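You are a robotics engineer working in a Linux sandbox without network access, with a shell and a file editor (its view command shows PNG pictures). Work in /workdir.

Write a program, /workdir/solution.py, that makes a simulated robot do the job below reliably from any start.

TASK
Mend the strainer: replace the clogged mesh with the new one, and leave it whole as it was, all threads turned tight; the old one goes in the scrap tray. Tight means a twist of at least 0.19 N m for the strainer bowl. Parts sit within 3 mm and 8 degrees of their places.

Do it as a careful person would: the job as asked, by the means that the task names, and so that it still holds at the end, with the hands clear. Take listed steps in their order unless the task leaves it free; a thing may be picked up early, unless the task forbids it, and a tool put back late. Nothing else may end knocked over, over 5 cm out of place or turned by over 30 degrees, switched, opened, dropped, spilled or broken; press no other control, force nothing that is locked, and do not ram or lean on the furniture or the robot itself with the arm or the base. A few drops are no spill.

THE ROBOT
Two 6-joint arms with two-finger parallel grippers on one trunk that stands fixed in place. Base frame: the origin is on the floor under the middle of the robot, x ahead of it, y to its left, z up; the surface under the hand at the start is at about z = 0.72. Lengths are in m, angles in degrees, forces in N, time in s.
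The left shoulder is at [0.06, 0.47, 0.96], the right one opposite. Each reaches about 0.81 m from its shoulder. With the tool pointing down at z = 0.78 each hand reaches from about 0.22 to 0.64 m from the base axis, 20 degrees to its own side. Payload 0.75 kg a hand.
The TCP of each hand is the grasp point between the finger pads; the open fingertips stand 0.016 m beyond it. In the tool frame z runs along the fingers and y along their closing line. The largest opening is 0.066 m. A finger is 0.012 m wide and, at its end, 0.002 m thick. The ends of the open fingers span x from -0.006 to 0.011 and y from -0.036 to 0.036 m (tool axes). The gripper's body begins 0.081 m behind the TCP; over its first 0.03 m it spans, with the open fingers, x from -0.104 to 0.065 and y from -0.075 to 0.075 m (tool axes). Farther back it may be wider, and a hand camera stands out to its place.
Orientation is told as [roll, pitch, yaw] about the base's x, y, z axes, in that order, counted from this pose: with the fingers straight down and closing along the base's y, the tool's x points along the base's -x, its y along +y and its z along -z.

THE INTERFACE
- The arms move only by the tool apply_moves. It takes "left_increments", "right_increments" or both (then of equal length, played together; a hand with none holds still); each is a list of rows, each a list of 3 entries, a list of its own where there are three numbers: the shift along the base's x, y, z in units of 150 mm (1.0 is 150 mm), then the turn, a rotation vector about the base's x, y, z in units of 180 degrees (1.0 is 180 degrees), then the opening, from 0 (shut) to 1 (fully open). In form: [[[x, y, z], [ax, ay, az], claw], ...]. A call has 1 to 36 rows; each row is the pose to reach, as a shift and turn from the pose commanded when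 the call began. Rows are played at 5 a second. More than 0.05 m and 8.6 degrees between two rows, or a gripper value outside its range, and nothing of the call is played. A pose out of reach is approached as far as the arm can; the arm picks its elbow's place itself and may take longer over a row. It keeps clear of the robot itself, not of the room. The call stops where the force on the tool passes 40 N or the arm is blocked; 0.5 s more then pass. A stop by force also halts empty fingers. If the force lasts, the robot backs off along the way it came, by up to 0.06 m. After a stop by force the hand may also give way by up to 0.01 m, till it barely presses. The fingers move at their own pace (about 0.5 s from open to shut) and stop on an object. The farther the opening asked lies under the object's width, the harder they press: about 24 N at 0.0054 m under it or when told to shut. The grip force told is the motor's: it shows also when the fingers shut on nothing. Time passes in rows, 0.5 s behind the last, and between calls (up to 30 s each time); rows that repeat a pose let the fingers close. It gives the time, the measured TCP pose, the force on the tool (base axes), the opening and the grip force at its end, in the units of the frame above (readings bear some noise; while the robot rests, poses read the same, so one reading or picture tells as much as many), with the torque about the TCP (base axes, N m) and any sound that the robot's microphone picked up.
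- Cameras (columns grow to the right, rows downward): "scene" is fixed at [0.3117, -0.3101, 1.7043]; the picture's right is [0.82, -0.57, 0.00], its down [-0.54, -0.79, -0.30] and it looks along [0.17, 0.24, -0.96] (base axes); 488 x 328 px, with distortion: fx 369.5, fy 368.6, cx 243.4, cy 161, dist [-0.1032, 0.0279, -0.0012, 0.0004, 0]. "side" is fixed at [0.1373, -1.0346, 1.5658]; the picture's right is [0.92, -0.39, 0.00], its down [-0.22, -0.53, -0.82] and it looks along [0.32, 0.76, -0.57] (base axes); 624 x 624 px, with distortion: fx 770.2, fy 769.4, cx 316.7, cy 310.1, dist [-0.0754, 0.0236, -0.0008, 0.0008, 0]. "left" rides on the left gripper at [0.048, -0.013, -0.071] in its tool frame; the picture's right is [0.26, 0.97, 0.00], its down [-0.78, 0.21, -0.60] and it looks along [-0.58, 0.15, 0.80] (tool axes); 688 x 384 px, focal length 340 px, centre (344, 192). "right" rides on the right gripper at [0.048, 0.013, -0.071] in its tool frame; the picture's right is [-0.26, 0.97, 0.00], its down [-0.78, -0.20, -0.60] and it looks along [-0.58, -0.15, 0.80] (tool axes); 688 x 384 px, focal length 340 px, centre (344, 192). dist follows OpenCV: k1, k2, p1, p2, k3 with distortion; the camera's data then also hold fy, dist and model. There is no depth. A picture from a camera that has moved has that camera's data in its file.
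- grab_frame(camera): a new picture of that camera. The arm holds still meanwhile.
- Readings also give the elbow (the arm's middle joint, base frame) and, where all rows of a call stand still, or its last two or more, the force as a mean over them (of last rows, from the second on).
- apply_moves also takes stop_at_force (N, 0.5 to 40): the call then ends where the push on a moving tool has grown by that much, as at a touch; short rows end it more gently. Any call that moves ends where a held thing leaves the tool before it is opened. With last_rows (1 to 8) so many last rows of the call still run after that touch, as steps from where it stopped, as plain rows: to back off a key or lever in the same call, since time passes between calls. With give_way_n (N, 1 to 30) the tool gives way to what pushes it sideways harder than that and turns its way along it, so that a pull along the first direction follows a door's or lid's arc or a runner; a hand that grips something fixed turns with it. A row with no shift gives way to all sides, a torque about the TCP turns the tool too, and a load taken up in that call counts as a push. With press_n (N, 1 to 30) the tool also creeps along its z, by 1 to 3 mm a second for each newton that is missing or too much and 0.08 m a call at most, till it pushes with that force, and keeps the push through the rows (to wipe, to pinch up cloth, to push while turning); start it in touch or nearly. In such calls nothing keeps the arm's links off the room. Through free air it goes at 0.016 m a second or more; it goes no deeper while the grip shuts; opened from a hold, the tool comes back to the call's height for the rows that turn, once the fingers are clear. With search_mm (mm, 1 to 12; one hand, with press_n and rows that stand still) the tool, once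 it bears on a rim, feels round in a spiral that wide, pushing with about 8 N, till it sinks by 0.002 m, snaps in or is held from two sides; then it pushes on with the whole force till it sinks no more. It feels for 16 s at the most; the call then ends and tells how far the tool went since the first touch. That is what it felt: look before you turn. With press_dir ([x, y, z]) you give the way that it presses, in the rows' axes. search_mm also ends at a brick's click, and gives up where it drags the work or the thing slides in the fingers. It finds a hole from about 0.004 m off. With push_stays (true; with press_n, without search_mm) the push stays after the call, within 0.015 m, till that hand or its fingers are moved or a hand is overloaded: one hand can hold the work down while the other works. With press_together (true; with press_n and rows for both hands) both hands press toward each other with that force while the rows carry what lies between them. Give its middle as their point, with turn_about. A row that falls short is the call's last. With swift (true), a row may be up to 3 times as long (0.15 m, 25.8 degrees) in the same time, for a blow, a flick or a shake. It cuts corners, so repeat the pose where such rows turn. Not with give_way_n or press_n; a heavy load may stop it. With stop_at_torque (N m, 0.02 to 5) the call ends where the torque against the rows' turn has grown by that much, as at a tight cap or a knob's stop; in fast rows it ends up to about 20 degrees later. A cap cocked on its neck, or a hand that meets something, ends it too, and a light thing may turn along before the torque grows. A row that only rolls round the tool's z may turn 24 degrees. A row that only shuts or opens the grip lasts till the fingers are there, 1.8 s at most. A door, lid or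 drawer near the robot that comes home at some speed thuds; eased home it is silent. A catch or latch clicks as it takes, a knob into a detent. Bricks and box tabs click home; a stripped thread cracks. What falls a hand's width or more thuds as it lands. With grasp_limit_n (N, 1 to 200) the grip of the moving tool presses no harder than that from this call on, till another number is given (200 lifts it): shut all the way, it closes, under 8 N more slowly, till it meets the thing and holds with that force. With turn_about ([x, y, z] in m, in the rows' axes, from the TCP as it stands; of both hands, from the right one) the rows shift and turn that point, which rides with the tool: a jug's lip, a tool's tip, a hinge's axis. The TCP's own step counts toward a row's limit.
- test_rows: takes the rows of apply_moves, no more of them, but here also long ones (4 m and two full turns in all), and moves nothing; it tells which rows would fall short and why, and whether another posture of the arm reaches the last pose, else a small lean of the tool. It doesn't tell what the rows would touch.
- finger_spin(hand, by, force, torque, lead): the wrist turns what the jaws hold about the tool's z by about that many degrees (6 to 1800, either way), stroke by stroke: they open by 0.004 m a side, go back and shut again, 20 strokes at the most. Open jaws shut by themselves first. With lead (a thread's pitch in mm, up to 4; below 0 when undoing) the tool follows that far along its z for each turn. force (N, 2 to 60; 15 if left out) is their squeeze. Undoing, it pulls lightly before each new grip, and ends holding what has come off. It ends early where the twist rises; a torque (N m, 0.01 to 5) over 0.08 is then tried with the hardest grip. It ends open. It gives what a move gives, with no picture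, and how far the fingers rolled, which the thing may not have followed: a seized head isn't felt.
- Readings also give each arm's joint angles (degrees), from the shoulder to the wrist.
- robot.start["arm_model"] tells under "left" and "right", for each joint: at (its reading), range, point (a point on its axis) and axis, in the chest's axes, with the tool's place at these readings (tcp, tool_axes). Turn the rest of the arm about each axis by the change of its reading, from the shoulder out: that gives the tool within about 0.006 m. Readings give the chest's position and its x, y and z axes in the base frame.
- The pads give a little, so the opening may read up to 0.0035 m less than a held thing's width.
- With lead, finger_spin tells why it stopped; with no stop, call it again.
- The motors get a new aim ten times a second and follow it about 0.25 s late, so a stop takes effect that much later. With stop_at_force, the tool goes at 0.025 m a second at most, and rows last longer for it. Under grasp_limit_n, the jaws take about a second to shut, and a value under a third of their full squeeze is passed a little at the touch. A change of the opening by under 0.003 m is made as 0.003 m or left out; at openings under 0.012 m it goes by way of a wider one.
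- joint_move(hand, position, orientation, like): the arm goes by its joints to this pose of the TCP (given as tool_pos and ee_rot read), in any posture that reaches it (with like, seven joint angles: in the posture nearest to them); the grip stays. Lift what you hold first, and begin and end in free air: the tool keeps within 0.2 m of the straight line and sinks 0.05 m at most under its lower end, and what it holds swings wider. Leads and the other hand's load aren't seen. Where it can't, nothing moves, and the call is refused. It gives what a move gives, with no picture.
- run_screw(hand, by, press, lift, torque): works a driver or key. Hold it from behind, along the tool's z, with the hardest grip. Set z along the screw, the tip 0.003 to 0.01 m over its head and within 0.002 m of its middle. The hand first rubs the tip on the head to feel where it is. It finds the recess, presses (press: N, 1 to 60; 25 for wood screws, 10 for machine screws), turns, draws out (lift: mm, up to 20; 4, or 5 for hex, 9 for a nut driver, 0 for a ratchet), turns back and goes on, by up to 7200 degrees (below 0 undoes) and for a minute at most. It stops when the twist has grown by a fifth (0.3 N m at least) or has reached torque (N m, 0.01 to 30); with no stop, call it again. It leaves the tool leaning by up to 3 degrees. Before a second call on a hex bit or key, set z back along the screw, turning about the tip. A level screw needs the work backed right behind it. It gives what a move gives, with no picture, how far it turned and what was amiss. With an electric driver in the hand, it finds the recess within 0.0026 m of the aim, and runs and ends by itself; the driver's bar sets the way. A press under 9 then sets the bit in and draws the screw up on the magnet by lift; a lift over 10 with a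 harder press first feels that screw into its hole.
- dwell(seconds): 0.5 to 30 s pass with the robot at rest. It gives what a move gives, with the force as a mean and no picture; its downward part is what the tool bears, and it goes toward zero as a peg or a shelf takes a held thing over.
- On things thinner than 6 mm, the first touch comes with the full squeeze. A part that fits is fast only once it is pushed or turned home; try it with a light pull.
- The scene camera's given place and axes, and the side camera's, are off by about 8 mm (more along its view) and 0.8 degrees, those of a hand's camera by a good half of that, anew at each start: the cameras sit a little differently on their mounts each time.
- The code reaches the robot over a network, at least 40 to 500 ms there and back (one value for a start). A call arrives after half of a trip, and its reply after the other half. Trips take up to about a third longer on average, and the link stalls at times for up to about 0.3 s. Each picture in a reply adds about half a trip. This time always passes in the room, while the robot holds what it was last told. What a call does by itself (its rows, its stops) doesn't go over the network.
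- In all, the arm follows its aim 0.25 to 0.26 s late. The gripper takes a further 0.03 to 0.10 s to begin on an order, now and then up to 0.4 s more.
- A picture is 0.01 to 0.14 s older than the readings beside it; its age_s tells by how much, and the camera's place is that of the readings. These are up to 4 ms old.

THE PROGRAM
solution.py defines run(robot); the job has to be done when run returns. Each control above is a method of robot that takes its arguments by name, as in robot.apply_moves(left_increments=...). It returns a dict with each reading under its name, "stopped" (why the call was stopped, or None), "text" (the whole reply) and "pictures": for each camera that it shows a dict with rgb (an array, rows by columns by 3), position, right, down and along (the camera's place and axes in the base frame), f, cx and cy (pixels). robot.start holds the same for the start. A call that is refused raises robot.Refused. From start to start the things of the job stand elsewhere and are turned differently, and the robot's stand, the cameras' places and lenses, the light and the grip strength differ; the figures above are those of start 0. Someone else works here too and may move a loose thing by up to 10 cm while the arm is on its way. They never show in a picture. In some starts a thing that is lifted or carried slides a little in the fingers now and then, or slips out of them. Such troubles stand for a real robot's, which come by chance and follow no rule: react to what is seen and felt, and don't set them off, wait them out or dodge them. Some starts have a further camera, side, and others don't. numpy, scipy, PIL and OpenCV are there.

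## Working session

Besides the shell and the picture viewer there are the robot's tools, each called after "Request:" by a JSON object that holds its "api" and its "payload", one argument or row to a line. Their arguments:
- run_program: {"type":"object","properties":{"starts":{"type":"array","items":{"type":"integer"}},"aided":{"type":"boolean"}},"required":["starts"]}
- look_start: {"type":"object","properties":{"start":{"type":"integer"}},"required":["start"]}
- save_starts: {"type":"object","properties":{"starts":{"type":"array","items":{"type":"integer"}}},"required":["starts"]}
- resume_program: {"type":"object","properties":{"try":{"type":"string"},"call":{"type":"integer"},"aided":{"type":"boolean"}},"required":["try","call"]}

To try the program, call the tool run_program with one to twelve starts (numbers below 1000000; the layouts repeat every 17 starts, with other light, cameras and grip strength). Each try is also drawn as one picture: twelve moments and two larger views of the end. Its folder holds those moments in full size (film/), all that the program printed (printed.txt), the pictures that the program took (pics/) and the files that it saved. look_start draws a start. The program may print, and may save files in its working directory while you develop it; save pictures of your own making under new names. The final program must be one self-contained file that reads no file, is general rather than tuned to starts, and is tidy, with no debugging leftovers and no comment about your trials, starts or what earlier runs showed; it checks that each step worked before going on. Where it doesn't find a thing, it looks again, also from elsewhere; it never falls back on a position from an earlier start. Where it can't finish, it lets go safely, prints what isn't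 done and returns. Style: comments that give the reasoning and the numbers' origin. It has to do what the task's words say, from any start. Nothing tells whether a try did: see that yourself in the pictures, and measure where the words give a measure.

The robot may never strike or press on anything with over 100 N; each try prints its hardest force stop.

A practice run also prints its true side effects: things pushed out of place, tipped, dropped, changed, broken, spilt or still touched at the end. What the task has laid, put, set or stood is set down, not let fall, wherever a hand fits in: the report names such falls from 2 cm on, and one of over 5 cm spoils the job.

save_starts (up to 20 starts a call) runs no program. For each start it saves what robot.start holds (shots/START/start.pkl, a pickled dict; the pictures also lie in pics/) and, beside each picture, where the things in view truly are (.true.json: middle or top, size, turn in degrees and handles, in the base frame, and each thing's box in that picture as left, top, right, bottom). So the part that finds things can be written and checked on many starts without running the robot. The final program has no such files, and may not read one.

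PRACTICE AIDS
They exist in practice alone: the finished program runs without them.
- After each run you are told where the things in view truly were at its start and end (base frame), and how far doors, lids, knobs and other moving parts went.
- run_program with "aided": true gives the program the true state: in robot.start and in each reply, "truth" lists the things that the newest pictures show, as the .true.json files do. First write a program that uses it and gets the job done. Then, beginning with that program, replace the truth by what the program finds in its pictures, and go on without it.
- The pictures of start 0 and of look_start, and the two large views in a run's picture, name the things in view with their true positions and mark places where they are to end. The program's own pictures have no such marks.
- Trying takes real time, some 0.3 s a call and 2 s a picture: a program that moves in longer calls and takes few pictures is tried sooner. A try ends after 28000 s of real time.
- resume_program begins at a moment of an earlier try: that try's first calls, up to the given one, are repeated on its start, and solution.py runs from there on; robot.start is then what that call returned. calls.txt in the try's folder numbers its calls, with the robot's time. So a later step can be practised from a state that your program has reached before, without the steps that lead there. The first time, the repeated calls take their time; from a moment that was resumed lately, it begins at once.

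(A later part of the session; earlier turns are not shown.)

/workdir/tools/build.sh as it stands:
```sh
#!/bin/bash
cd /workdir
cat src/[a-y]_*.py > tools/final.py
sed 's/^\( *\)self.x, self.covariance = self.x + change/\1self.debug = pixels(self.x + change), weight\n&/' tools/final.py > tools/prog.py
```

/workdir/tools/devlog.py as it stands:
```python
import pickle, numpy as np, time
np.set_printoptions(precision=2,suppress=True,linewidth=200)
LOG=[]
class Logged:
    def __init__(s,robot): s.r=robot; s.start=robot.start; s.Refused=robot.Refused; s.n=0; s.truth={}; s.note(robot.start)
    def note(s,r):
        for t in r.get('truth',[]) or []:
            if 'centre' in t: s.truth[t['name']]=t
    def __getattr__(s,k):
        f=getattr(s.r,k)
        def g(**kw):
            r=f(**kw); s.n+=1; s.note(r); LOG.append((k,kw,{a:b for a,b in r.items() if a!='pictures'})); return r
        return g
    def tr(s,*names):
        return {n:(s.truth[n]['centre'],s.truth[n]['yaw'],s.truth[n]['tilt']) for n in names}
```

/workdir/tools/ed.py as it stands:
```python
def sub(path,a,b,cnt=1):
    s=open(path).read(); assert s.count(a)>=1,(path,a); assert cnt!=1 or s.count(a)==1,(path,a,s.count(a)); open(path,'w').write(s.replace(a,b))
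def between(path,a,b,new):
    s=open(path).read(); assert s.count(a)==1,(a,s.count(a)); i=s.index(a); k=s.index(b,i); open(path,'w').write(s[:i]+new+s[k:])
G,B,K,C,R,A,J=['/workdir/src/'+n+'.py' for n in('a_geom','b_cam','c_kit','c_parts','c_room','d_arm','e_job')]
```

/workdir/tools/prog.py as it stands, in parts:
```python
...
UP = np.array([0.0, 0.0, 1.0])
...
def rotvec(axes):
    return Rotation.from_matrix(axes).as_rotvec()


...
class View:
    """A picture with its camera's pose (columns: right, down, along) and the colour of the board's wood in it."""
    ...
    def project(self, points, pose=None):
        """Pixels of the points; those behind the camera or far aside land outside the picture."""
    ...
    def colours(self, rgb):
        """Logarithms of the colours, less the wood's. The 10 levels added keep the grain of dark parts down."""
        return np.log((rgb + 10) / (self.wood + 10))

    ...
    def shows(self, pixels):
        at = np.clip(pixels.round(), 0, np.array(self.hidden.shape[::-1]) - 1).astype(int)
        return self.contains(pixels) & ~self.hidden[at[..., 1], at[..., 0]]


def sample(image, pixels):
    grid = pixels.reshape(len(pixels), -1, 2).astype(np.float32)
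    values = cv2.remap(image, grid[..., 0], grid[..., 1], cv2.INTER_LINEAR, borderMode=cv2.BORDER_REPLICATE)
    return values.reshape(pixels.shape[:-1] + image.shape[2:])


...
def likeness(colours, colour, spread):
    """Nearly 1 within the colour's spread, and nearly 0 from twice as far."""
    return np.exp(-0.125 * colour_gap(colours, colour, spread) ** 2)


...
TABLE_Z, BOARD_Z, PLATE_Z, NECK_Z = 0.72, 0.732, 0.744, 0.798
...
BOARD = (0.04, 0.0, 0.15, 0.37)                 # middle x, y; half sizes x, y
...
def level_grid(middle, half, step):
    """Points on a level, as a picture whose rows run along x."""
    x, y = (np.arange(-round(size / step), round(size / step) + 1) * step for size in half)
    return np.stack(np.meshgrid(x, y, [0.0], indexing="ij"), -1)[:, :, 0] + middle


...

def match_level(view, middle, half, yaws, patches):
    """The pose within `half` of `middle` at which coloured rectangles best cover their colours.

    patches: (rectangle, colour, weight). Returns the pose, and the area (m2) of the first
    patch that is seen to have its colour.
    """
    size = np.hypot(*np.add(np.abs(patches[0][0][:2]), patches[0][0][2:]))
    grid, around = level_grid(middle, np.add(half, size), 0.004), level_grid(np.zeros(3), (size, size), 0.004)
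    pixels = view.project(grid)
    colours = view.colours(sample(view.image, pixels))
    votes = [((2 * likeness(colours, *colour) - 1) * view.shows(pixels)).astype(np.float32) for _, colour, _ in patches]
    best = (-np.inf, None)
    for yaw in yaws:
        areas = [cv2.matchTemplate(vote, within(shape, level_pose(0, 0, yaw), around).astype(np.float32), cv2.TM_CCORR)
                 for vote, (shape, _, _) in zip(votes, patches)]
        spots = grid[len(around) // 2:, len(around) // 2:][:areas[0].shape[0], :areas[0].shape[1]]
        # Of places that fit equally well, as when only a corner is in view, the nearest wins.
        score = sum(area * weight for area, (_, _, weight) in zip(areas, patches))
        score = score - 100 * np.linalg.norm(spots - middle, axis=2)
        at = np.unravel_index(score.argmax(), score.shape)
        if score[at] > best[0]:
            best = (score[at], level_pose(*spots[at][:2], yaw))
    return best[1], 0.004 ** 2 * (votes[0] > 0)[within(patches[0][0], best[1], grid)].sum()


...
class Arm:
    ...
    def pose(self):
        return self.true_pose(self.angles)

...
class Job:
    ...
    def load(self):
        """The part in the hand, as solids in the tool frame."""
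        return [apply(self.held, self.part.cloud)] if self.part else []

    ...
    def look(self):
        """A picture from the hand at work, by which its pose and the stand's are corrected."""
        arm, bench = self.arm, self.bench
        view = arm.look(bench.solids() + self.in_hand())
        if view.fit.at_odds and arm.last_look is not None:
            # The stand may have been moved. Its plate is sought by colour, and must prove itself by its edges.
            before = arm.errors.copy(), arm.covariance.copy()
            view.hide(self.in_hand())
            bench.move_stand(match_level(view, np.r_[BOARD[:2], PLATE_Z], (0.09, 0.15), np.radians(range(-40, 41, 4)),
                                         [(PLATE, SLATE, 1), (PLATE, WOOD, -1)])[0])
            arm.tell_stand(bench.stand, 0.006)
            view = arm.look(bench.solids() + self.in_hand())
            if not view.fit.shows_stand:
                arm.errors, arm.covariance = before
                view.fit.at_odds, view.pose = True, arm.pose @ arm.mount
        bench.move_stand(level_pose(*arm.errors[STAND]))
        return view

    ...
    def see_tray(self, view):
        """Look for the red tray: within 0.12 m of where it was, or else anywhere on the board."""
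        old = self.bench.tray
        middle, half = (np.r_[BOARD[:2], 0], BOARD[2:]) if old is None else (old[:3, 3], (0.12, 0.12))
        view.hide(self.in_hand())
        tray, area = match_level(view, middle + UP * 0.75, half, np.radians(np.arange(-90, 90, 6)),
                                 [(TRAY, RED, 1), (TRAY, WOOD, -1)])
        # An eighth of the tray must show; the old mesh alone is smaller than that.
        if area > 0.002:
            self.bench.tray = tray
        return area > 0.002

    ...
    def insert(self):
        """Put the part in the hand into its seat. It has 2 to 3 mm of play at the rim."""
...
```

Request:
{"api": "run_program", "payload": {
  "starts": [306,307,308,309,310,311,312,313,314,315,316,317]
}}

```text
start 306: the program ran to its end; ended at 1164 s after 440 calls; force stops 0; side effects: none; picture: runs/042_start306/film.png
truly, at the start (base frame, m): new mesh middle [0.463, 0.127, 0.765], turned 154.0 degrees; mesh plug middle [0.513, -0.08, 0.852], turned -90.0 degrees; strainer bowl middle [0.513, -0.08, 0.831], turned -90.0 degrees; clogged mesh middle [0.513, -0.08, 0.815], turned -90.0 degrees; scrap tray top [0.583, -0.33, 0.736], turned -90.0 degrees; strainer stand middle [0.513, -0.08, 0.765], turned -90.0 degrees; strainer kit board middle [0.553, -0.08, 0.732], turned -90.0 degrees
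truly, at the end (base frame, m): new mesh middle [0.515, -0.078, 0.815], turned 143.0 degrees; mesh plug middle [0.515, -0.078, 0.852], turned -87.0 degrees; strainer bowl middle [0.515, -0.078, 0.831], turned 129.0 degrees; clogged mesh middle [0.583, -0.329, 0.769], turned -123.0 degrees; scrap tray top [0.584, -0.329, 0.736], turned -90.0 degrees; scrap tray middle [0.584, -0.329, 0.744], turned -90.0 degrees; red thermometer middle [0.648, 0.496, 0.743], turned -90.0 degrees; blue valve cap middle [0.633, 0.565, 0.735], turned -90.0 degrees; blue thermometer middle [0.648, 0.424, 0.743], turned -90.0 degrees; blue valve cap middle [0.633, 0.63, 0.735], turned -90.0 degrees
The strainer is mended.

start 307: the program ran to its end; ended at 1157 s after 421 calls; force stops 0; side effects: none; picture: runs/042_start307/film.png
truly, at the start (base frame, m): new mesh middle [0.405, 0.122, 0.765], turned -11.0 degrees; mesh plug middle [0.413, -0.03, 0.852], turned -90.0 degrees; strainer bowl middle [0.413, -0.03, 0.831], turned -90.0 degrees; clogged mesh middle [0.413, -0.03, 0.815], turned -90.0 degrees; scrap tray top [0.483, -0.28, 0.736], turned -90.0 degrees; scrap tray middle [0.483, -0.28, 0.744], turned -90.0 degrees; strainer stand middle [0.413, -0.03, 0.765], turned -90.0 degrees; strainer kit board middle [0.453, -0.03, 0.732], turned -90.0 degrees
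truly, at the end (base frame, m): new mesh middle [0.413, -0.03, 0.815], turned -21.0 degrees; mesh plug middle [0.413, -0.03, 0.852], turned 5.0 degrees; strainer bowl middle [0.413, -0.03, 0.831], turned -171.0 degrees; clogged mesh middle [0.483, -0.277, 0.769], turned -118.0 degrees; scrap tray top [0.483, -0.28, 0.736], turned -90.0 degrees; blue thermometer middle [0.548, 0.474, 0.743], turned -90.0 degrees; red thermometer middle [0.548, 0.546, 0.743], turned -90.0 degrees; blue valve cap middle [0.533, 0.615, 0.735], turned -90.0 degrees; scrap tray middle [0.483, -0.28, 0.744], turned -90.0 degrees; square parts block middle [0.579, 0.51, 0.733], turned -90.0 degrees; air vent middle [0.61, 0.474, 0.762], turned -90.0 degrees; air vent middle [0.61, 0.546, 0.762], turned -90.0 degrees; blue valve cap middle [0.533, 0.68, 0.735], turned -90.0 degrees; blue valve cap middle [0.598, 0.615, 0.735], turned -90.0 degrees; blue valve cap middle [0.598, 0.68, 0.735], turned -90.0 degrees
The strainer is mended.

start 308: the program ran to its end; ended at 61 s after 18 calls; force stops 0; side effects: none; picture: runs/042_start308/film.png
truly, at the start (base frame, m): new mesh middle [0.553, 0.086, 0.765], turned 95.0 degrees; mesh plug middle [0.463, -0.08, 0.852], turned -90.0 degrees; strainer bowl middle [0.463, -0.08, 0.831], turned -90.0 degrees; clogged mesh middle [0.463, -0.08, 0.815], turned -90.0 degrees; scrap tray top [0.533, -0.33, 0.736], turned -90.0 degrees; strainer stand middle [0.463, -0.08, 0.765], turned -90.0 degrees; strainer kit board middle [0.503, -0.08, 0.732], turned -90.0 degrees
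truly, at the end (base frame, m): new mesh middle [0.553, 0.086, 0.765], turned 95.0 degrees; mesh plug middle [0.463, -0.08, 0.852], turned -90.0 degrees; strainer bowl middle [0.463, -0.08, 0.831], turned -90.0 degrees; clogged mesh middle [0.463, -0.08, 0.815], turned -90.0 degrees; scrap tray top [0.533, -0.33, 0.736], turned -90.0 degrees; red thermometer middle [0.598, 0.496, 0.743], turned -90.0 degrees; scrap tray middle [0.533, -0.33, 0.744], turned -90.0 degrees; blue valve cap middle [0.583, 0.565, 0.735], turned -90.0 degrees; blue thermometer middle [0.598, 0.424, 0.743], turned -90.0 degrees; blue valve cap middle [0.583, 0.63, 0.735], turned -90.0 degrees; square parts block middle [0.629, 0.46, 0.733], turned -90.0 degrees; air vent middle [0.66, 0.496, 0.762], turned -90.0 degrees; air vent middle [0.66, 0.424, 0.762], turned -90.0 degrees; blue valve cap middle [0.648, 0.565, 0.735], turned -90.0 degrees; blue valve cap middle [0.648, 0.63, 0.735], turned -90.0 degrees
Giving up: the right camera does not make out the strainer's stand. Not done: find the kit; unscrew the bowl; take the bowl off; take the plug off; put the clogged mesh in the scrap tray; put the new mesh in; put the plug back; screw the bowl back on tight; see that the clogged mesh is still in the tray; draw the hand back.

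start 309: the program ran to its end; ended at 998 s after 361 calls; force stops 0; side effects: none; picture: runs/042_start309/film.png
truly, at the start (base frame, m): new mesh middle [0.495, 0.131, 0.765], turned -26.0 degrees; mesh plug middle [0.413, -0.13, 0.852], turned -90.0 degrees; strainer bowl middle [0.413, -0.13, 0.831], turned -90.0 degrees; clogged mesh middle [0.413, -0.13, 0.815], turned -90.0 degrees; scrap tray top [0.483, -0.38, 0.736], turned -90.0 degrees; strainer stand middle [0.413, -0.13, 0.765], turned -90.0 degrees; strainer kit board middle [0.453, -0.13, 0.732], turned -90.0 degrees; scrap tray middle [0.483, -0.38, 0.744], turned -90.0 degrees; blue thermometer middle [0.548, 0.374, 0.743], turned -90.0 degrees
truly, at the end (base frame, m): new mesh middle [0.413, -0.13, 0.815], turned -47.0 degrees; mesh plug middle [0.413, -0.129, 0.852], turned -87.0 degrees; strainer bowl middle [0.413, -0.13, 0.831], turned -45.0 degrees; clogged mesh middle [0.482, -0.381, 0.769], turned -123.0 degrees; scrap tray top [0.483, -0.38, 0.736], turned -90.0 degrees; scrap tray middle [0.483, -0.38, 0.744], turned -90.0 degrees; blue valve cap middle [0.533, 0.515, 0.735], turned -90.0 degrees; red thermometer middle [0.548, 0.446, 0.743], turned -90.0 degrees; blue valve cap middle [0.533, 0.58, 0.735], turned -90.0 degrees; blue thermometer middle [0.548, 0.374, 0.743], turned -90.0 degrees; air vent middle [0.61, 0.446, 0.762], turned -90.0 degrees; square parts block middle [0.579, 0.41, 0.733], turned -90.0 degrees; blue valve cap middle [0.598, 0.515, 0.735], turned -90.0 degrees; blue valve cap middle [0.598, 0.58, 0.735], turned -90.0 degrees; air vent middle [0.61, 0.374, 0.762], turned -90.0 degrees; red handle middle [0.661, 0.555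, 0.73], turned -94.0 degrees
Trying again: the plug is not where it was.
The strainer is mended.

start 310: the program ran to its end; ended at 1027 s after 369 calls; force stops 0; side effects: none; picture: runs/042_start310/film.png
truly, at the start (base frame, m): new mesh middle [0.428, 0.204, 0.765], turned 177.0 degrees; mesh plug middle [0.413, -0.03, 0.852], turned -90.0 degrees; strainer bowl middle [0.413, -0.03, 0.831], turned -90.0 degrees; clogged mesh middle [0.413, -0.03, 0.815], turned -90.0 degrees; scrap tray top [0.483, -0.28, 0.736], turned -90.0 degrees; strainer stand middle [0.413, -0.03, 0.765], turned -90.0 degrees; strainer kit board middle [0.453, -0.03, 0.732], turned -90.0 degrees; scrap tray middle [0.483, -0.28, 0.744], turned -90.0 degrees
truly, at the end (base frame, m): new mesh middle [0.413, -0.03, 0.815], turned 156.0 degrees; mesh plug middle [0.413, -0.03, 0.852], turned -160.0 degrees; strainer bowl middle [0.412, -0.03, 0.831], turned -92.0 degrees; clogged mesh middle [0.481, -0.278, 0.769], turned -117.0 degrees; scrap tray top [0.483, -0.28, 0.736], turned -90.0 degrees; blue thermometer middle [0.548, 0.474, 0.743], turned -90.0 degrees; red thermometer middle [0.548, 0.546, 0.743], turned -90.0 degrees; blue valve cap middle [0.533, 0.615, 0.735], turned -90.0 degrees; square parts block middle [0.579, 0.51, 0.733], turned -90.0 degrees; air vent middle [0.61, 0.474, 0.762], turned -90.0 degrees; scrap tray middle [0.483, -0.28, 0.744], turned -90.0 degrees; air vent middle [0.61, 0.546, 0.762], turned -90.0 degrees
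The strainer is mended.

start 311: the program ran to its end; ended at 1026 s after 350 calls; force stops 0; side effects: none; picture: runs/042_start311/film.png
truly, at the start (base frame, m): new mesh middle [0.447, 0.204, 0.765], turned -56.0 degrees; mesh plug middle [0.463, -0.08, 0.852], turned -90.0 degrees; strainer bowl middle [0.463, -0.08, 0.831], turned -90.0 degrees; clogged mesh middle [0.463, -0.08, 0.815], turned -90.0 degrees; scrap tray top [0.533, -0.33, 0.736], turned -90.0 degrees; strainer stand middle [0.463, -0.08, 0.765], turned -90.0 degrees; strainer kit board middle [0.503, -0.08, 0.732], turned -90.0 degrees
truly, at the end (base frame, m): new mesh middle [0.463, -0.079, 0.815], turned -76.0 degrees; mesh plug middle [0.463, -0.079, 0.852], turned 11.0 degrees; strainer bowl middle [0.463, -0.08, 0.831], turned -45.0 degrees; clogged mesh middle [0.534, -0.33, 0.769], turned -128.0 degrees; scrap tray top [0.533, -0.33, 0.736], turned -90.0 degrees; scrap tray middle [0.533, -0.33, 0.744], turned -90.0 degrees; red thermometer middle [0.598, 0.496, 0.743], turned -90.0 degrees; blue valve cap middle [0.583, 0.565, 0.735], turned -90.0 degrees; blue thermometer middle [0.598, 0.424, 0.743], turned -90.0 degrees; blue valve cap middle [0.583, 0.63, 0.735], turned -90.0 degrees; square parts block middle [0.629, 0.46, 0.733], turned -90.0 degrees; air vent middle [0.66, 0.496, 0.762], turned -90.0 degrees; air vent middle [0.66, 0.424, 0.762], turned -90.0 degrees; blue valve cap middle [0.648, 0.565, 0.735], turned -90.0 degrees; blue valve cap middle [0.648, 0.63, 0.735], turned -90.0 degrees
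Trying again: something has been moved.
The strainer is mended.

start 312: the program ran to its end; ended at 1014 s after 348 calls; force stops 0; side effects: none; picture: runs/042_start312/film.png
truly, at the start (base frame, m): new mesh middle [0.525, 0.216, 0.765], turned 73.0 degrees; mesh plug middle [0.463, -0.08, 0.852], turned -90.0 degrees; strainer bowl middle [0.463, -0.08, 0.831], turned -90.0 degrees; clogged mesh middle [0.463, -0.08, 0.815], turned -90.0 degrees; scrap tray top [0.533, -0.33, 0.736], turned -90.0 degrees; scrap tray middle [0.533, -0.33, 0.744], turned -90.0 degrees; strainer stand middle [0.463, -0.08, 0.765], turned -90.0 degrees; strainer kit board middle [0.503, -0.08, 0.732], turned -90.0 degrees
truly, at the end (base frame, m): new mesh middle [0.463, -0.08, 0.815], turned 48.0 degrees; mesh plug middle [0.464, -0.08, 0.852], turned 6.0 degrees; strainer bowl middle [0.463, -0.08, 0.831], turned -57.0 degrees; clogged mesh middle [0.532, -0.327, 0.769], turned -118.0 degrees; scrap tray top [0.533, -0.33, 0.736], turned -90.0 degrees; scrap tray middle [0.533, -0.33, 0.744], turned -90.0 degrees; red thermometer middle [0.598, 0.496, 0.743], turned -90.0 degrees; blue valve cap middle [0.583, 0.565, 0.735], turned -90.0 degrees; blue thermometer middle [0.598, 0.424, 0.743], turned -90.0 degrees; blue valve cap middle [0.583, 0.63, 0.735], turned -90.0 degrees; square parts block middle [0.629, 0.46, 0.733], turned -90.0 degrees; air vent middle [0.66, 0.496, 0.762], turned -90.0 degrees; air vent middle [0.66, 0.424, 0.762], turned -90.0 degrees; blue valve cap middle [0.648, 0.565, 0.735], turned -90.0 degrees; blue valve cap middle [0.648, 0.63, 0.735], turned -90.0 degrees
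The strainer is mended.

start 313: the program ran to its end; ended at 949 s after 367 calls; force stops 0; side effects: none; picture: runs/042_start313/film.png
truly, at the start (base frame, m): new mesh middle [0.438, 0.099, 0.765], turned -122.0 degrees; mesh plug middle [0.413, -0.13, 0.852], turned -90.0 degrees; strainer bowl middle [0.413, -0.13, 0.831], turned -90.0 degrees; clogged mesh middle [0.413, -0.13, 0.815], turned -90.0 degrees; scrap tray top [0.483, -0.38, 0.736], turned -90.0 degrees; strainer stand middle [0.413, -0.13, 0.765], turned -90.0 degrees; scrap tray middle [0.483, -0.38, 0.744], turned -90.0 degrees; strainer kit board middle [0.453, -0.13, 0.732], turned -90.0 degrees; leaflet middle [0.769, -0.075, 0.853], turned -94.0 degrees
truly, at the end (base frame, m): new mesh middle [0.413, -0.13, 0.815], turned -137.0 degrees; mesh plug middle [0.412, -0.13, 0.852], turned -89.0 degrees; strainer bowl middle [0.413, -0.13, 0.831], turned -87.0 degrees; clogged mesh middle [0.483, -0.378, 0.769], turned -123.0 degrees; scrap tray top [0.483, -0.38, 0.736], turned -90.0 degrees; scrap tray middle [0.483, -0.38, 0.744], turned -90.0 degrees; blue valve cap middle [0.533, 0.515, 0.735], turned -90.0 degrees; red thermometer middle [0.548, 0.446, 0.743], turned -90.0 degrees; blue valve cap middle [0.533, 0.58, 0.735], turned -90.0 degrees; blue thermometer middle [0.548, 0.374, 0.743], turned -90.0 degrees; air vent middle [0.61, 0.446, 0.762], turned -90.0 degrees; square parts block middle [0.579, 0.41, 0.733], turned -90.0 degrees; blue valve cap middle [0.598, 0.515, 0.735], turned -90.0 degrees; blue valve cap middle [0.598, 0.58, 0.735], turned -90.0 degrees; air vent middle [0.61, 0.374, 0.762], turned -90.0 degrees; red handle middle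 [0.661, 0.555, 0.73], turned -94.0 degrees
The strainer is mended.

start 314: the program ran to its end; ended at 940 s after 347 calls; force stops 0; side effects: none; picture: runs/042_start314/film.png
truly, at the start (base frame, m): new mesh middle [0.431, 0.089, 0.765], turned 29.0 degrees; mesh plug middle [0.413, -0.03, 0.852], turned -90.0 degrees; strainer bowl middle [0.413, -0.03, 0.831], turned -90.0 degrees; clogged mesh middle [0.413, -0.03, 0.815], turned -90.0 degrees; scrap tray top [0.483, -0.28, 0.736], turned -90.0 degrees; strainer stand middle [0.413, -0.03, 0.765], turned -90.0 degrees; strainer kit board middle [0.453, -0.03, 0.732], turned -90.0 degrees; scrap tray middle [0.483, -0.28, 0.744], turned -90.0 degrees
truly, at the end (base frame, m): new mesh middle [0.412, -0.03, 0.815], turned 20.0 degrees; mesh plug middle [0.412, -0.03, 0.852], turned -160.0 degrees; strainer bowl middle [0.412, -0.031, 0.831], turned -28.0 degrees; clogged mesh middle [0.482, -0.276, 0.769], turned -117.0 degrees; scrap tray top [0.483, -0.28, 0.736], turned -90.0 degrees; blue thermometer middle [0.548, 0.474, 0.743], turned -90.0 degrees; red thermometer middle [0.548, 0.546, 0.743], turned -90.0 degrees; blue valve cap middle [0.533, 0.615, 0.735], turned -90.0 degrees; square parts block middle [0.579, 0.51, 0.733], turned -90.0 degrees; air vent middle [0.61, 0.474, 0.762], turned -90.0 degrees; air vent middle [0.61, 0.546, 0.762], turned -90.0 degrees; scrap tray middle [0.483, -0.28, 0.744], turned -90.0 degrees; blue valve cap middle [0.533, 0.68, 0.735], turned -90.0 degrees; blue valve cap middle [0.598, 0.615, 0.735], turned -90.0 degrees; blue valve cap middle [0.598, 0.68, 0.735], turned -90.0 degrees
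The strainer is mended.

start 315: the program ran to its end; ended at 1235 s after 495 calls; force stops 0; side effects: none; picture: runs/042_start315/film.png
truly, at the start (base frame, m): new mesh middle [0.449, 0.17, 0.765], turned 36.0 degrees; mesh plug middle [0.463, -0.03, 0.852], turned -90.0 degrees; strainer bowl middle [0.463, -0.03, 0.831], turned -90.0 degrees; clogged mesh middle [0.463, -0.03, 0.815], turned -90.0 degrees; scrap tray top [0.533, -0.28, 0.736], turned -90.0 degrees; strainer stand middle [0.463, -0.03, 0.765], turned -90.0 degrees; scrap tray middle [0.533, -0.28, 0.744], turned -90.0 degrees; strainer kit board middle [0.503, -0.03, 0.732], turned -90.0 degrees
truly, at the end (base frame, m): new mesh middle [0.462, -0.03, 0.815], turned 21.0 degrees; mesh plug middle [0.462, -0.03, 0.852], turned 38.0 degrees; strainer bowl middle [0.462, -0.03, 0.831], turned 46.0 degrees; clogged mesh middle [0.532, -0.277, 0.769], turned -117.0 degrees; scrap tray top [0.533, -0.28, 0.736], turned -90.0 degrees; blue thermometer middle [0.598, 0.474, 0.743], turned -90.0 degrees; red thermometer middle [0.598, 0.546, 0.743], turned -90.0 degrees; blue valve cap middle [0.583, 0.615, 0.735], turned -90.0 degrees; scrap tray middle [0.533, -0.28, 0.744], turned -90.0 degrees; square parts block middle [0.629, 0.51, 0.733], turned -90.0 degrees; blue valve cap middle [0.583, 0.68, 0.735], turned -90.0 degrees; air vent middle [0.66, 0.474, 0.762], turned -90.0 degrees; air vent middle [0.66, 0.546, 0.762], turned -90.0 degrees; blue valve cap middle [0.648, 0.615, 0.735], turned -90.0 degrees
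The strainer is mended.

start 316: the program ran to its end; ended at 1086 s after 346 calls; force stops 0; side effects: none; picture: runs/042_start316/film.png
truly, at the start (base frame, m): new mesh middle [0.547, 0.312, 0.765], turned -143.0 degrees; mesh plug middle [0.463, 0.07, 0.852], turned -90.0 degrees; strainer bowl middle [0.463, 0.07, 0.831], turned -90.0 degrees; clogged mesh middle [0.463, 0.07, 0.815], turned -90.0 degrees; scrap tray top [0.533, -0.18, 0.736], turned -90.0 degrees; strainer stand middle [0.463, 0.07, 0.765], turned -90.0 degrees; strainer kit board middle [0.503, 0.07, 0.732], turned -90.0 degrees; scrap tray middle [0.533, -0.18, 0.744], turned -90.0 degrees
truly, at the end (base frame, m): new mesh middle [0.464, 0.07, 0.815], turned -170.0 degrees; mesh plug middle [0.464, 0.07, 0.852], turned 174.0 degrees; strainer bowl middle [0.464, 0.07, 0.831], turned -45.0 degrees; clogged mesh middle [0.534, -0.178, 0.769], turned -112.0 degrees; scrap tray top [0.533, -0.18, 0.736], turned -90.0 degrees; blue thermometer middle [0.598, 0.574, 0.743], turned -90.0 degrees; red thermometer middle [0.598, 0.646, 0.743], turned -90.0 degrees; air vent middle [0.66, 0.574, 0.762], turned -90.0 degrees; square parts block middle [0.629, 0.61, 0.733], turned -90.0 degrees; blue valve cap middle [0.583, 0.715, 0.735], turned -90.0 degrees; air vent middle [0.66, 0.646, 0.762], turned -90.0 degrees
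The strainer is mended.

start 317: the program ran to its end; ended at 1034 s after 378 calls; force stops 0; side effects: none; picture: runs/042_start317/film.png
truly, at the start (base frame, m): new mesh middle [0.464, 0.237, 0.765], turned 158.0 degrees; mesh plug middle [0.413, -0.03, 0.852], turned -90.0 degrees; strainer bowl middle [0.413, -0.03, 0.831], turned -90.0 degrees; clogged mesh middle [0.413, -0.03, 0.815], turned -90.0 degrees; scrap tray top [0.483, -0.28, 0.736], turned -90.0 degrees; strainer stand middle [0.413, -0.03, 0.765], turned -90.0 degrees; scrap tray middle [0.483, -0.28, 0.744], turned -90.0 degrees; strainer kit board middle [0.453, -0.03, 0.732], turned -90.0 degrees; leaflet middle [0.733, 0.07, 0.853], turned -95.0 degrees
truly, at the end (base frame, m): new mesh middle [0.413, -0.03, 0.815], turned 120.0 degrees; mesh plug middle [0.413, -0.03, 0.852], turned -160.0 degrees; strainer bowl middle [0.413, -0.03, 0.831], turned -81.0 degrees; clogged mesh middle [0.483, -0.278, 0.769], turned -117.0 degrees; scrap tray top [0.483, -0.28, 0.736], turned -90.0 degrees; blue thermometer middle [0.548, 0.474, 0.743], turned -90.0 degrees; red thermometer middle [0.548, 0.546, 0.743], turned -90.0 degrees; blue valve cap middle [0.533, 0.615, 0.735], turned -90.0 degrees; square parts block middle [0.579, 0.51, 0.733], turned -90.0 degrees; scrap tray middle [0.483, -0.28, 0.744], turned -90.0 degrees; air vent middle [0.61, 0.474, 0.762], turned -90.0 degrees; air vent middle [0.61, 0.546, 0.762], turned -90.0 degrees; blue valve cap middle [0.533, 0.68, 0.735], turned -90.0 degrees; blue valve cap middle [0.598, 0.615, 0.735], turned -90.0 degrees; blue valve cap middle [0.598, 0.68, 0.735], turned -90.0 degrees
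The strainer is mended.
```

```bash
cd /workdir; ls runs/042_start308 runs/042_start308/pics; cat runs/042_start308/calls.txt | cut -c1-200; cat tools/pv.py; cat tools/wrapper.txt
```

```text
runs/042_start308:
calls.txt
film
film.png
pics
printed.txt
solution.py

runs/042_start308/pics:
000_left.json
000_left.png
000_right.json
000_right.png
000_scene.json
000_scene.png
000_side.json
000_side.png
010_scene.json
010_scene.png
014_right.json
014_right.png
017_right.json
017_right.png
019_right.json
019_right.png
1 1.5 s joint_move
2 9.3 s apply_moves
3 16.5 s apply_moves
4 17.3 s joint_move
5 25.1 s apply_moves
6 27.7 s apply_moves
7 27.8 s grab_frame
8 36.1 s apply_moves
9 39.7 s apply_moves
10 39.8 s grab_frame
11 42.4 s apply_moves
12 42.5 s grab_frame
13 45.3 s apply_moves
14 45.4 s grab_frame
15 46.8 s apply_moves
16 50.0 s apply_moves
17 57.8 s apply_moves
18 61.0 s apply_moves
# load recorded views as program objects
import sys,glob,pickle,numpy as np,cv2
sys.path.insert(0,'/workdir/tools')
import prog as P
PARTS={p.name:p for p in (P.BOWL,P.PLUG,P.OLD_MESH,P.NEW_MESH)}
TN={'bowl':'strainer bowl','plug':'mesh plug','clogged mesh':'clogged mesh','new mesh':'new mesh'}
def load(pat):
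    for d in sorted(glob.glob('/workdir/runs/%s*'%pat)):
        for i,v in enumerate(pickle.load(open(d+'/views.pkl','rb'))): v['id']=d.split('/')[-1]+'#%d'%i; yield v
def view(v):
    pic=dict(v['picture']); pic['rgb']=cv2.imdecode(pic['rgb'],1)
    w=P.View(pic,v['pose'],v['wood']); w.hide([P.apply(v['tool'],f) for f in P.finger_solids(v['opening'])]); return w
def bench(v):
    b=P.Bench(); b.stand=v['stand']; b.tray=v['tray']; b.poses={PARTS[n]:p for n,p in v['poses'].items()}; return b
def true(v,n):
    t=v['truth'].get(TN[n]); return (np.array(t['centre'])-v['S'],t['tilt']) if t else (None,None)
def show(w,fit,txt,sc=1,crop=None):
    im=cv2.resize(np.ascontiguousarray(w.picture['rgb'][:,:,::-1]),None,fx=sc,fy=sc,interpolation=cv2.INTER_CUBIC)
    if getattr(fit,'debug',None) is not None:
        for p,q in zip(*fit.debug): cv2.circle(im,tuple(((p+.5)*sc).astype(int)),1,(0,255,0) if q>.25 else (0,0,255),-1)
        if crop:
            c=np.clip((fit.debug[0].mean(0)*sc).astype(int),crop,np.array(im.shape[1::-1])-crop); im=im[c[1]-crop:c[1]+crop,c[0]-crop:c[0]+crop].copy()
    cv2.putText(im,txt,(3,14),0,.45,(0,255,255),1); return im
def upgrade(v):
    """older recordings: fill in what the newer ones hold"""
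    if 'wood' in v: return v
    T=v['truth']; v['S']=(np.array(T['strainer kit board']['centre'])-[.04,0,0])*[1,1,0]
    v['picture']=dict(v['picture']); w=P.View(v['picture'],v['pose']); w.hide([P.apply(v['tool'],f) for f in P.finger_solids(v['opening'])])
    px=w.project(P.level_grid(np.r_[P.BOARD[:2],P.BOARD_Z],P.BOARD[2:],.01)); rgb=P.sample(w.image,px)[w.shows(px)]; rgb=rgb[P.colour_gap(w.colours(rgb),*P.WOOD)<6]
    v['wood']=np.median(rgb,0) if len(rgb)>30 else w.wood; v['picture']['rgb']=cv2.imencode('.png',v['picture']['rgb'])[1]
    v['stand']=np.eye(4); v['tray']=P.frame([.07,-.25,0]); v['poses']={}; v['part']=None; return v
import sys; sys.path.insert(0,'/workdir/tools')
from dev import run
```

```bash
cd /workdir; python - <<'EOF'
import cv2,numpy as np
d='runs/042_start308/pics/'
ims=[cv2.imread(d+n) for n in ('000_right.png','014_right.png','017_right.png','019_right.png')]
cv2.imwrite('view/m.png',np.vstack([np.hstack(ims[:2]),np.hstack(ims[2:])]))
EOF
cat tools/dev.py
```

```text
# development wrapper: runs the real program, logs what it does beside the truth (never fed back)
import sys,time,traceback,pickle,numpy as np,cv2
sys.path.insert(0,'/workdir/tools')
from devlog import Logged,LOG
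import prog as P
TN={'bowl':'strainer bowl','plug':'mesh plug','clogged mesh':'clogged mesh','new mesh':'new mesh'}
VIEWS=[]; G={}
f=lambda a,k=1e3:'['+' '.join('%.1f'%(x*k) for x in np.ravel(a))+']'
def S(): 
    t=G['rb'].truth.get('strainer kit board'); return (np.array(t['centre'])-[.04,0,0])*[1,1,0] if t else None
def true(part):
    t=G['rb'].truth.get(TN[part.name])
    return (np.array(t['centre'])-S(),t['tilt']) if t and S() is not None else (None,None)
def cmp(part,pose):
    c,t=true(part); m=part.middle(pose)
    return f"at {f(m)} tilt {P.tilt_of(pose):.0f}"+(f" err {f(m-c)} truetilt {t}" if c is not None else '')
def wrap(cls,name,after=None,before=None):
    g=getattr(cls,name)
    def h(self,*a,**k):
        if before: before(self,*a,**k)
        r=g(self,*a,**k)
        if after: after(self,r,*a,**k)
        return r
    setattr(cls,name,h)
def caller(n=3): return sys._getframe(n).f_code.co_name
def looked(j,v):
    a=j.arm; t=G['rb'].truth.get('strainer stand'); st=''
    if t and S() is not None: st=f" true {f((np.array(t['centre'])-S())[:2])} {t['yaw']}"
    print(f"look#{len(VIEWS)} c{G['rb'].n} {caller()} {a.name} {v.fit.good.sum()}/{len(v.fit.good)} {'ok' if v.fit.sound else 'UNSOUND'} chg {f(P.gap(G['p0'],a.pose)[:3])} stand {f(a.errors[P.STAND][:2])}{st}")
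    pic=dict(v.picture); pic['rgb']=cv2.imencode('.jpg',pic['rgb'],[1,97,cv2.IMWRITE_JPEG_SAMPLING_FACTOR,cv2.IMWRITE_JPEG_SAMPLING_FACTOR_444])[1]
    VIEWS.append(dict(picture=pic,pose=v.pose,tool=a.pose,opening=a.opening,wood=v.wood,hand=a.name,tag=caller(),truth=dict(G['rb'].truth),S=S(),part=j.part and j.part.name,held=j.held,stand=j.bench.stand,tray=j.bench.tray,poses={p.name:q for p,q in j.bench.poses.items()},mount=a.mount,fits=[],errors=a.errors.copy(),cov=a.covariance.copy(),angles=a.angles,kit=getattr(v.fit,'debug',None)))
def fitted(p,fit,view,*a,**k):
    if VIEWS and caller(4)!='search': VIEWS[-1]['fits'].append((p.name,fit.pose,fit.merit,getattr(fit,'debug',None)))
    G['merits']=G.get('merits',[])[-1:]+[round(float(fit.merit),2)]
def searched(p,fits,*a):
    for fit in fits[:1]: print(f"  search {p.name} merit {fit.merit:.2f}",cmp(p,fit.pose)); VIEWS[-1]['fits'].append((p.name,fit.pose,fit.merit,getattr(fit,'debug',None)))
wrap(P.Job,'look',looked,lambda j:G.update(p0=j.arm.pose))
wrap(P.Part,'fit',fitted); wrap(P.Part,'search',searched)
wrap(P.Job,'track',lambda j,r,p,v:print(f"  track {p.name} {r} {G['merits'][-1]}",cmp(p,j.bench.poses[p])))
def felt(j,r,v):
    d=np.linalg.norm((j.held-G['h0'])[:3,3]); now=j.arm.pose@j.held
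    best=min(VIEWS[-1]['fits'],key=lambda x:np.abs(x[1]-now).sum()); VIEWS[-1]['fits']=[best]; VIEWS[-1]['held']=j.held
    print(f"  feel {j.part.name} {'SLID' if d>.006 else 'slid'} {d*1e3:.1f} share {(best[3][1]>.25).mean() if best[3] else 0:.2f}",cmp(j.part,now))
wrap(P.Job,'feel',felt,lambda j,v:G.update(h0=j.held))
wrap(P.Job,'see_tray',lambda j,r,v:print('  tray',r,j.bench.tray is not None and f(j.bench.tray[:2,3]),'true',S() is not None and 'scrap tray' in G['rb'].truth and f((G['rb'].truth['scrap tray']['centre']-S())[:2])))
wrap(P.Job,'plan',lambda j,r,p,s,fl:print(f"PLAN {p.name} {r[0].name} lean {P.angle_between(r[1][:3,2],-P.UP):.0f} roll {r[0].roll(j.bench.poses[p]@r[1]):.0f} open {r[2]*1e3:.0f} tilt {r[3]:.0f} spot {f(s(r[0])[0])}" if r else f"PLAN {p.name} NONE"))
wrap(P.Job,'search',lambda j,r,p,v:r and print(f"  FOUND {p.name}",cmp(p,j.bench.poses[p])))
wrap(P.Job,'watch',lambda j,r,ps,v:[print(f"  {'WATCH MOVED' if r else 'watch'} {p.name}",cmp(p,j.bench.poses[p])) for p in ps])
wrap(P.Job,'work_thread',lambda j,r,w:print(f"THREAD {w} {r} turned {j.turned}"))
wrap(P.Job,'strokes',lambda j,r:print(f"STROKES {r[0].name} lean {P.angle_between(r[1][:3,2],-P.UP):.0f} swing {r[2]}"))
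wrap(P.Job,'twist_felt',lambda j,r:print(f"  twist {r:.2f}"))
wrap(P.Job,'shut',lambda j,r,p:print(f"  shut {j.arm.opening}"))
wrap(P.Job,'parking',lambda j,r,*a:pickle.dump(j.bench.bare,open('bare.pkl','wb')))
def followed(a,r,poses,**k):
    print(f"    go c{G['rb'].n} t{r['time_s']:.0f} {caller(4)} {f(poses[-1][:3,3])} miss {f(P.gap(poses[-1],a.pose)[:3])} F {f(a.force,1)} w {a.opening} st {a.stretch(poses[-1]):.3f} lag {f(np.degrees(a.aim-a.angles)[:3],1)}",('STOP '+r['stopped']) if r['stopped'] else '',*[l[:150] for l in r['text'].split('\n') if any(w in l for w in('ound','thud','crack','click','short'))])
wrap(P.Arm,'follow',followed)
def run(robot,main=None):
    G['rb']=rb=Logged(robot); t0=time.process_time()
    try: (main or P.run)(rb)
    except Exception: print('CRASH',traceback.format_exc()[-1500:])
    finally:
        print('END cpu %.0f'%(time.process_time()-t0),'calls',rb.n,'views',len(VIEWS)); pickle.dump(VIEWS,open('views.pkl','wb')); pickle.dump(LOG,open('log.pkl','wb')); print('\n'*2600)
```

View /workdir/view/m.png

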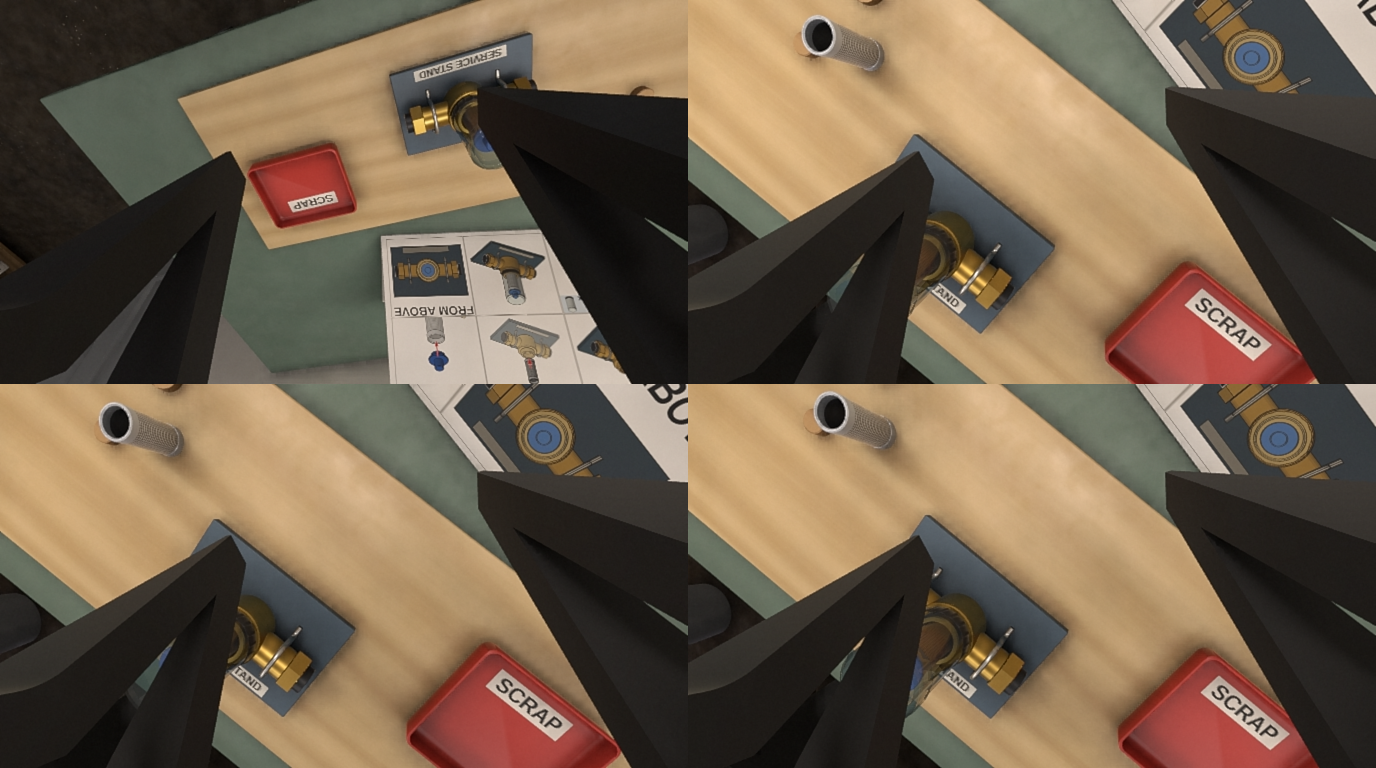

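```bash
cd /workdir; cat > /tmp/k1.py <<'EOF'
import sys,json; sys.path.insert(0,'/workdir/tools')
import prog as P, numpy as np, cv2
d='runs/042_start308/pics/'
j=json.load(open(d+'010_scene.json')); print(j)
EOF
python /tmp/k1.py; python - <<'EOF'
import cv2,numpy as np
d='/workdir/runs/042_start308/pics/'
ims=[cv2.resize(cv2.imread(d+n),None,fx=1.5,fy=1.5,interpolation=cv2.INTER_CUBIC) for n in ('000_scene.png','010_scene.png')]
cv2.imwrite('/workdir/view/m.png',np.hstack(ims))
EOF
```

```text
{'position': [0.1106, -0.6797, 1.436], 'right': [0.7567, -0.6538, 0.0], 'down': [-0.4124, -0.4773, -0.7759], 'along': [0.5073, 0.5871, -0.6308], 'f': 407.2, 'cx': 243.4, 'cy': 161.0, 'fy': 406.3, 'dist': [-0.1032, 0.0279, -0.0012, 0.0004, 0], 'model': 'radial', 'age_s': 0.075}
```

View /workdir/view/m.png

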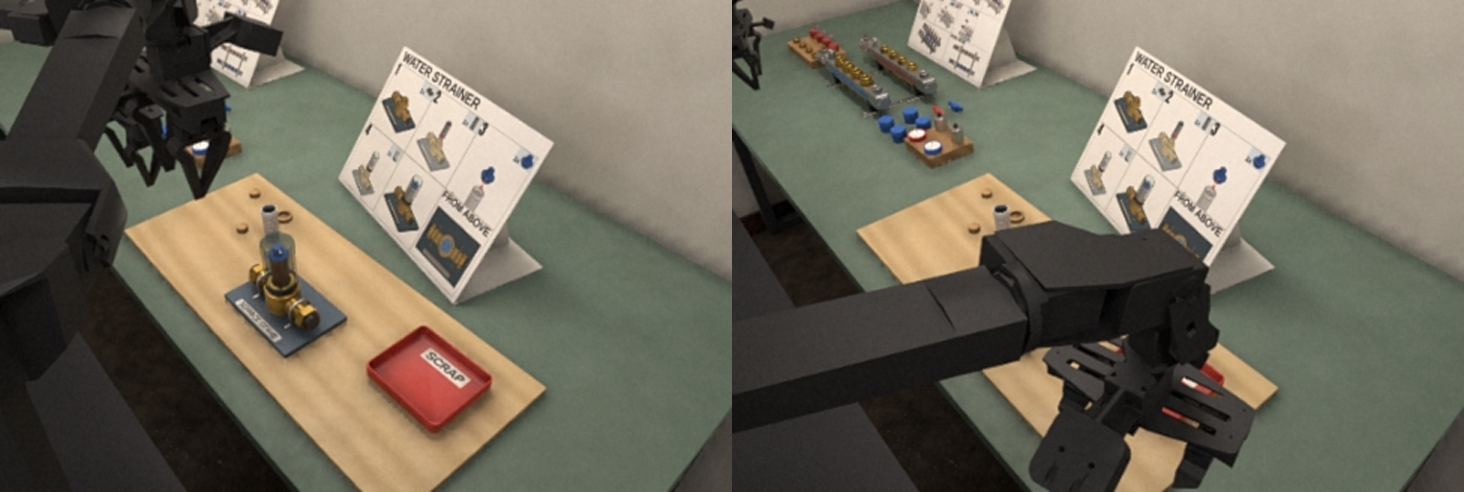

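```bash
cd /workdir; python - <<'EOF'
import glob,json,numpy as np,os,collections
pos=[]
for d in sorted(glob.glob('runs/*')):
    f=d+'/pics/000_scene.json'
    if os.path.exists(f):
        j=json.load(open(f)); n=[os.path.basename(x) for x in sorted(glob.glob(d+'/pics/*_scene.png'))]
        pos.append((int(d.split('start')[1].split('_')[0]),tuple(np.round(j['position'],1)),len(n),os.path.exists(d+'/pics/000_side.png')))
print(len(pos),len({p[0] for p in pos}))
print(collections.Counter((p[2],p[3]) for p in pos))
c=collections.Counter(p[1] for p in {p[0]:p for p in pos}.values()); print([(tuple(map(float,k)),v) for k,v in c.most_common()])
EOF
du -sh runs
```

```text
115 89
Counter({(2, True): 88, (1, True): 18, (3, True): 5, (4, True): 3, (5, True): 1})
[((0.2, 0.1, 1.7), 6), ((0.3, -0.3, 1.7), 5), ((0.2, -0.2, 1.7), 4), ((0.2, -0.1, 1.7), 3), ((0.2, -0.3, 1.7), 3), ((0.3, 0.1, 1.7), 3), ((0.2, -0.0, 1.7), 2), ((0.0, -0.2, 2.0), 2), ((0.3, 0.2, 1.7), 2), ((0.0, -0.3, 2.0), 2), ((0.5, -0.3, 1.7), 2), ((0.1, -0.7, 1.4), 2), ((0.1, -0.4, 2.0), 2), ((0.3, -0.1, 1.7), 2), ((0.3, -0.0, 1.7), 2), ((0.0, 0.2, 2.0), 2), ((0.3, -0.2, 1.7), 2), ((0.2, -0.6, 1.5), 2), ((0.4, 0.1, 1.7), 2), ((0.1, -0.2, 2.0), 2), ((0.1, 0.5, 1.4), 1), ((0.2, -0.4, 2.0), 1), ((-0.2, -1.1, 2.0), 1), ((0.2, 0.9, 1.6), 1), ((0.7, -0.1, 1.7), 1), ((0.1, 0.2, 2.0), 1), ((0.4, 0.5, 1.4), 1), ((0.2, -0.7, 1.4), 1), ((0.5, -0.4, 2.1), 1), ((0.4, 0.6, 1.3), 1), ((0.3, 0.1, 2.1), 1), ((-0.1, -0.6, 1.8), 1), ((0.3, 0.6, 1.3), 1), ((0.1, 0.1, 2.0), 1), ((0.1, -0.1, 1.7), 1), ((0.1, 0.0, 2.0), 1), ((0.1, -0.2, 1.7), 1), ((0.3, 0.3, 1.7), 1), ((0.3, -0.4, 1.7), 1), ((0.0, 0.2, 1.5), 1), ((0.2, 0.1, 2.1), 1), ((0.3, -0.1, 1.8), 1), ((0.0, 0.0, 2.0), 1), ((-0.2, -1.3, 1.8), 1), ((0.1, -0.2, 2.1), 1), ((0.1, -0.5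, 2.0), 1), ((0.1, -0.6, 1.4), 1), ((0.2, -0.2, 1.8), 1), ((0.2, -0.1, 1.8), 1), ((0.9, -0.3, 1.6), 1), ((0.3, 0.6, 1.4), 1), ((0.5, -0.6, 1.6), 1), ((0.8, -0.7, 1.4), 1), ((0.7, -0.8, 1.4), 1), ((0.1, -0.1, 2.0), 1), ((0.4, -0.1, 1.7), 1), ((0.2, 0.2, 1.7), 1)]
4.7G	runs
```

```bash
cd /workdir; cat > /tmp/t3.py <<'EOF'
import sys; sys.path.insert(0,'/workdir/tools')
from ed import *
between(R,'def match_level(','    best = (-np.inf, None)','''def colour_votes(views, points, colour):
    """Up to 1 where a view shows this colour at a point, down to -1 where all show another, 0 out of view."""
    votes = []
    for view in views:
        pixels = view.project(points)
        vote = 2 * likeness(view.colours(sample(view.image, pixels)), *colour) - 1
        votes.append(np.where(view.shows(pixels), vote, np.nan))
    return np.nan_to_num(np.fmax.reduce(votes)).astype(np.float32)


def match_level(views, middle, half, yaws, patches):
    """The pose within `half` of `middle` at which coloured rectangles best cover their colours.

    patches: (rectangle, colour, weight). Returns the pose, and the area (m2) of the first
    patch that is seen to have its colour.
    """
    size = np.hypot(*np.add(np.abs(patches[0][0][:2]), patches[0][0][2:]))
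    grid, around = level_grid(middle, np.add(half, size), 0.004), level_grid(np.zeros(3), (size, size), 0.004)
    votes = [colour_votes(views, grid, colour) for _, colour, _ in patches]
''')
sub(J,"match_level(view, np.r_[BOARD[:2], PLATE_Z]","match_level([view], np.r_[BOARD[:2], PLATE_Z]")
sub(J,"match_level(view, middle + UP * 0.75","match_level([view], middle + UP * 0.75")
EOF
python /tmp/t3.py; tools/build.sh; cat > /tmp/k1.py <<'EOF'
import sys,json,glob,os; sys.path.insert(0,'/workdir/tools')
import prog as P, numpy as np, cv2
LAY={0:(.513,-.08),10:(.463,.07),9:(.463,-.03),12:(.463,-.03)}
for l in (1,4,8,11,15): LAY[l]=(.413,-.03)
for l in (2,5,6,14,16): LAY[l]=(.463,-.08)
for l in (3,7,13): LAY[l]=(.413,-.13)
def V(f):
    j=json.load(open(f[:-3]+'json')); j['rgb']=cv2.imread(f)[:,:,::-1]; return P.View(j)
def est(views,s):
    kit,area=P.match_level(views,np.array([.5,0,P.BOARD_Z]),(.25,.35),np.radians(np.arange(-44,45,2)),[(P.BOARD,P.WOOD,1),(P.PLATE,P.SLATE,1)])
    return np.r_[(kit[:2,3]-LAY[s%17])*1e3,np.degrees(P.rotvec(kit[:3,:3])[2]),area]
if __name__=='__main__':
    seen=set(); res=[]
    for d in sorted(glob.glob('runs/*'))[::-1]:
        s=int(d.split('start')[1].split('_')[0]); fs=sorted(glob.glob(d+'/pics/*_scene.png'))
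        if s in seen or len(fs)!=2 or int(os.path.basename(d)[:3])<20: continue
        seen.add(s); a,b,c=V(fs[0]),V(fs[1]),V(d+'/pics/000_side.png')
        r=[est(v,s) for v in ([b],[a,b],[a,b,c])]; res.append(r)
        if np.abs(np.array(r)[:,:2]).max()>35: print(s,np.round(a.pose[:3,3],1),*[np.round(x,3) for x in r])
    res=np.array(res); np.set_printoptions(suppress=True); print(len(res)); print(res.mean(0).round(3)); print(res.std(0).round(3)); print(np.abs(res).max(0).round(3)); print(res[:,:,3].min(0))
EOF
time python /tmp/k1.py
```

```text
308 [ 0.1 -0.7  1.4] [1.61e+02 1.16e+02 4.40e+01 6.90e-02] [ 5.    16.     0.     0.176] [ 5.   16.    0.    0.19]
274 [ 0.2 -0.2  1.7] [-19.    -36.      0.      0.184] [-19.    -36.      0.      0.184] [ -3.    -32.      0.      0.192]
259 [ 0.1 -0.6  1.4] [ 3.    38.     0.     0.109] [11.    26.     0.     0.175] [3.    6.    0.    0.199]
145 [0.4 0.5 1.4] [  9.    -62.      0.      0.169] [  9.    -62.      0.      0.169] [  5.    -30.      2.      0.194]
74
[[ 3.73  -0.892  0.622  0.176]
 [ 1.622 -2.892  0.027  0.182]
 [ 2.973 -1.486  0.081  0.192]]
[[20.918 20.515  5.093  0.022]
 [ 9.825 14.782  0.402  0.007]
 [ 7.37  10.984  0.61   0.004]]
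[[161.    116.     44.      0.19 ]
 [ 27.     62.      2.      0.191]
 [ 25.     32.      2.      0.202]]
[0.069376 0.15008  0.179488]
real	1m53.549s
user	1m52.244s
sys	0m1.286s
```

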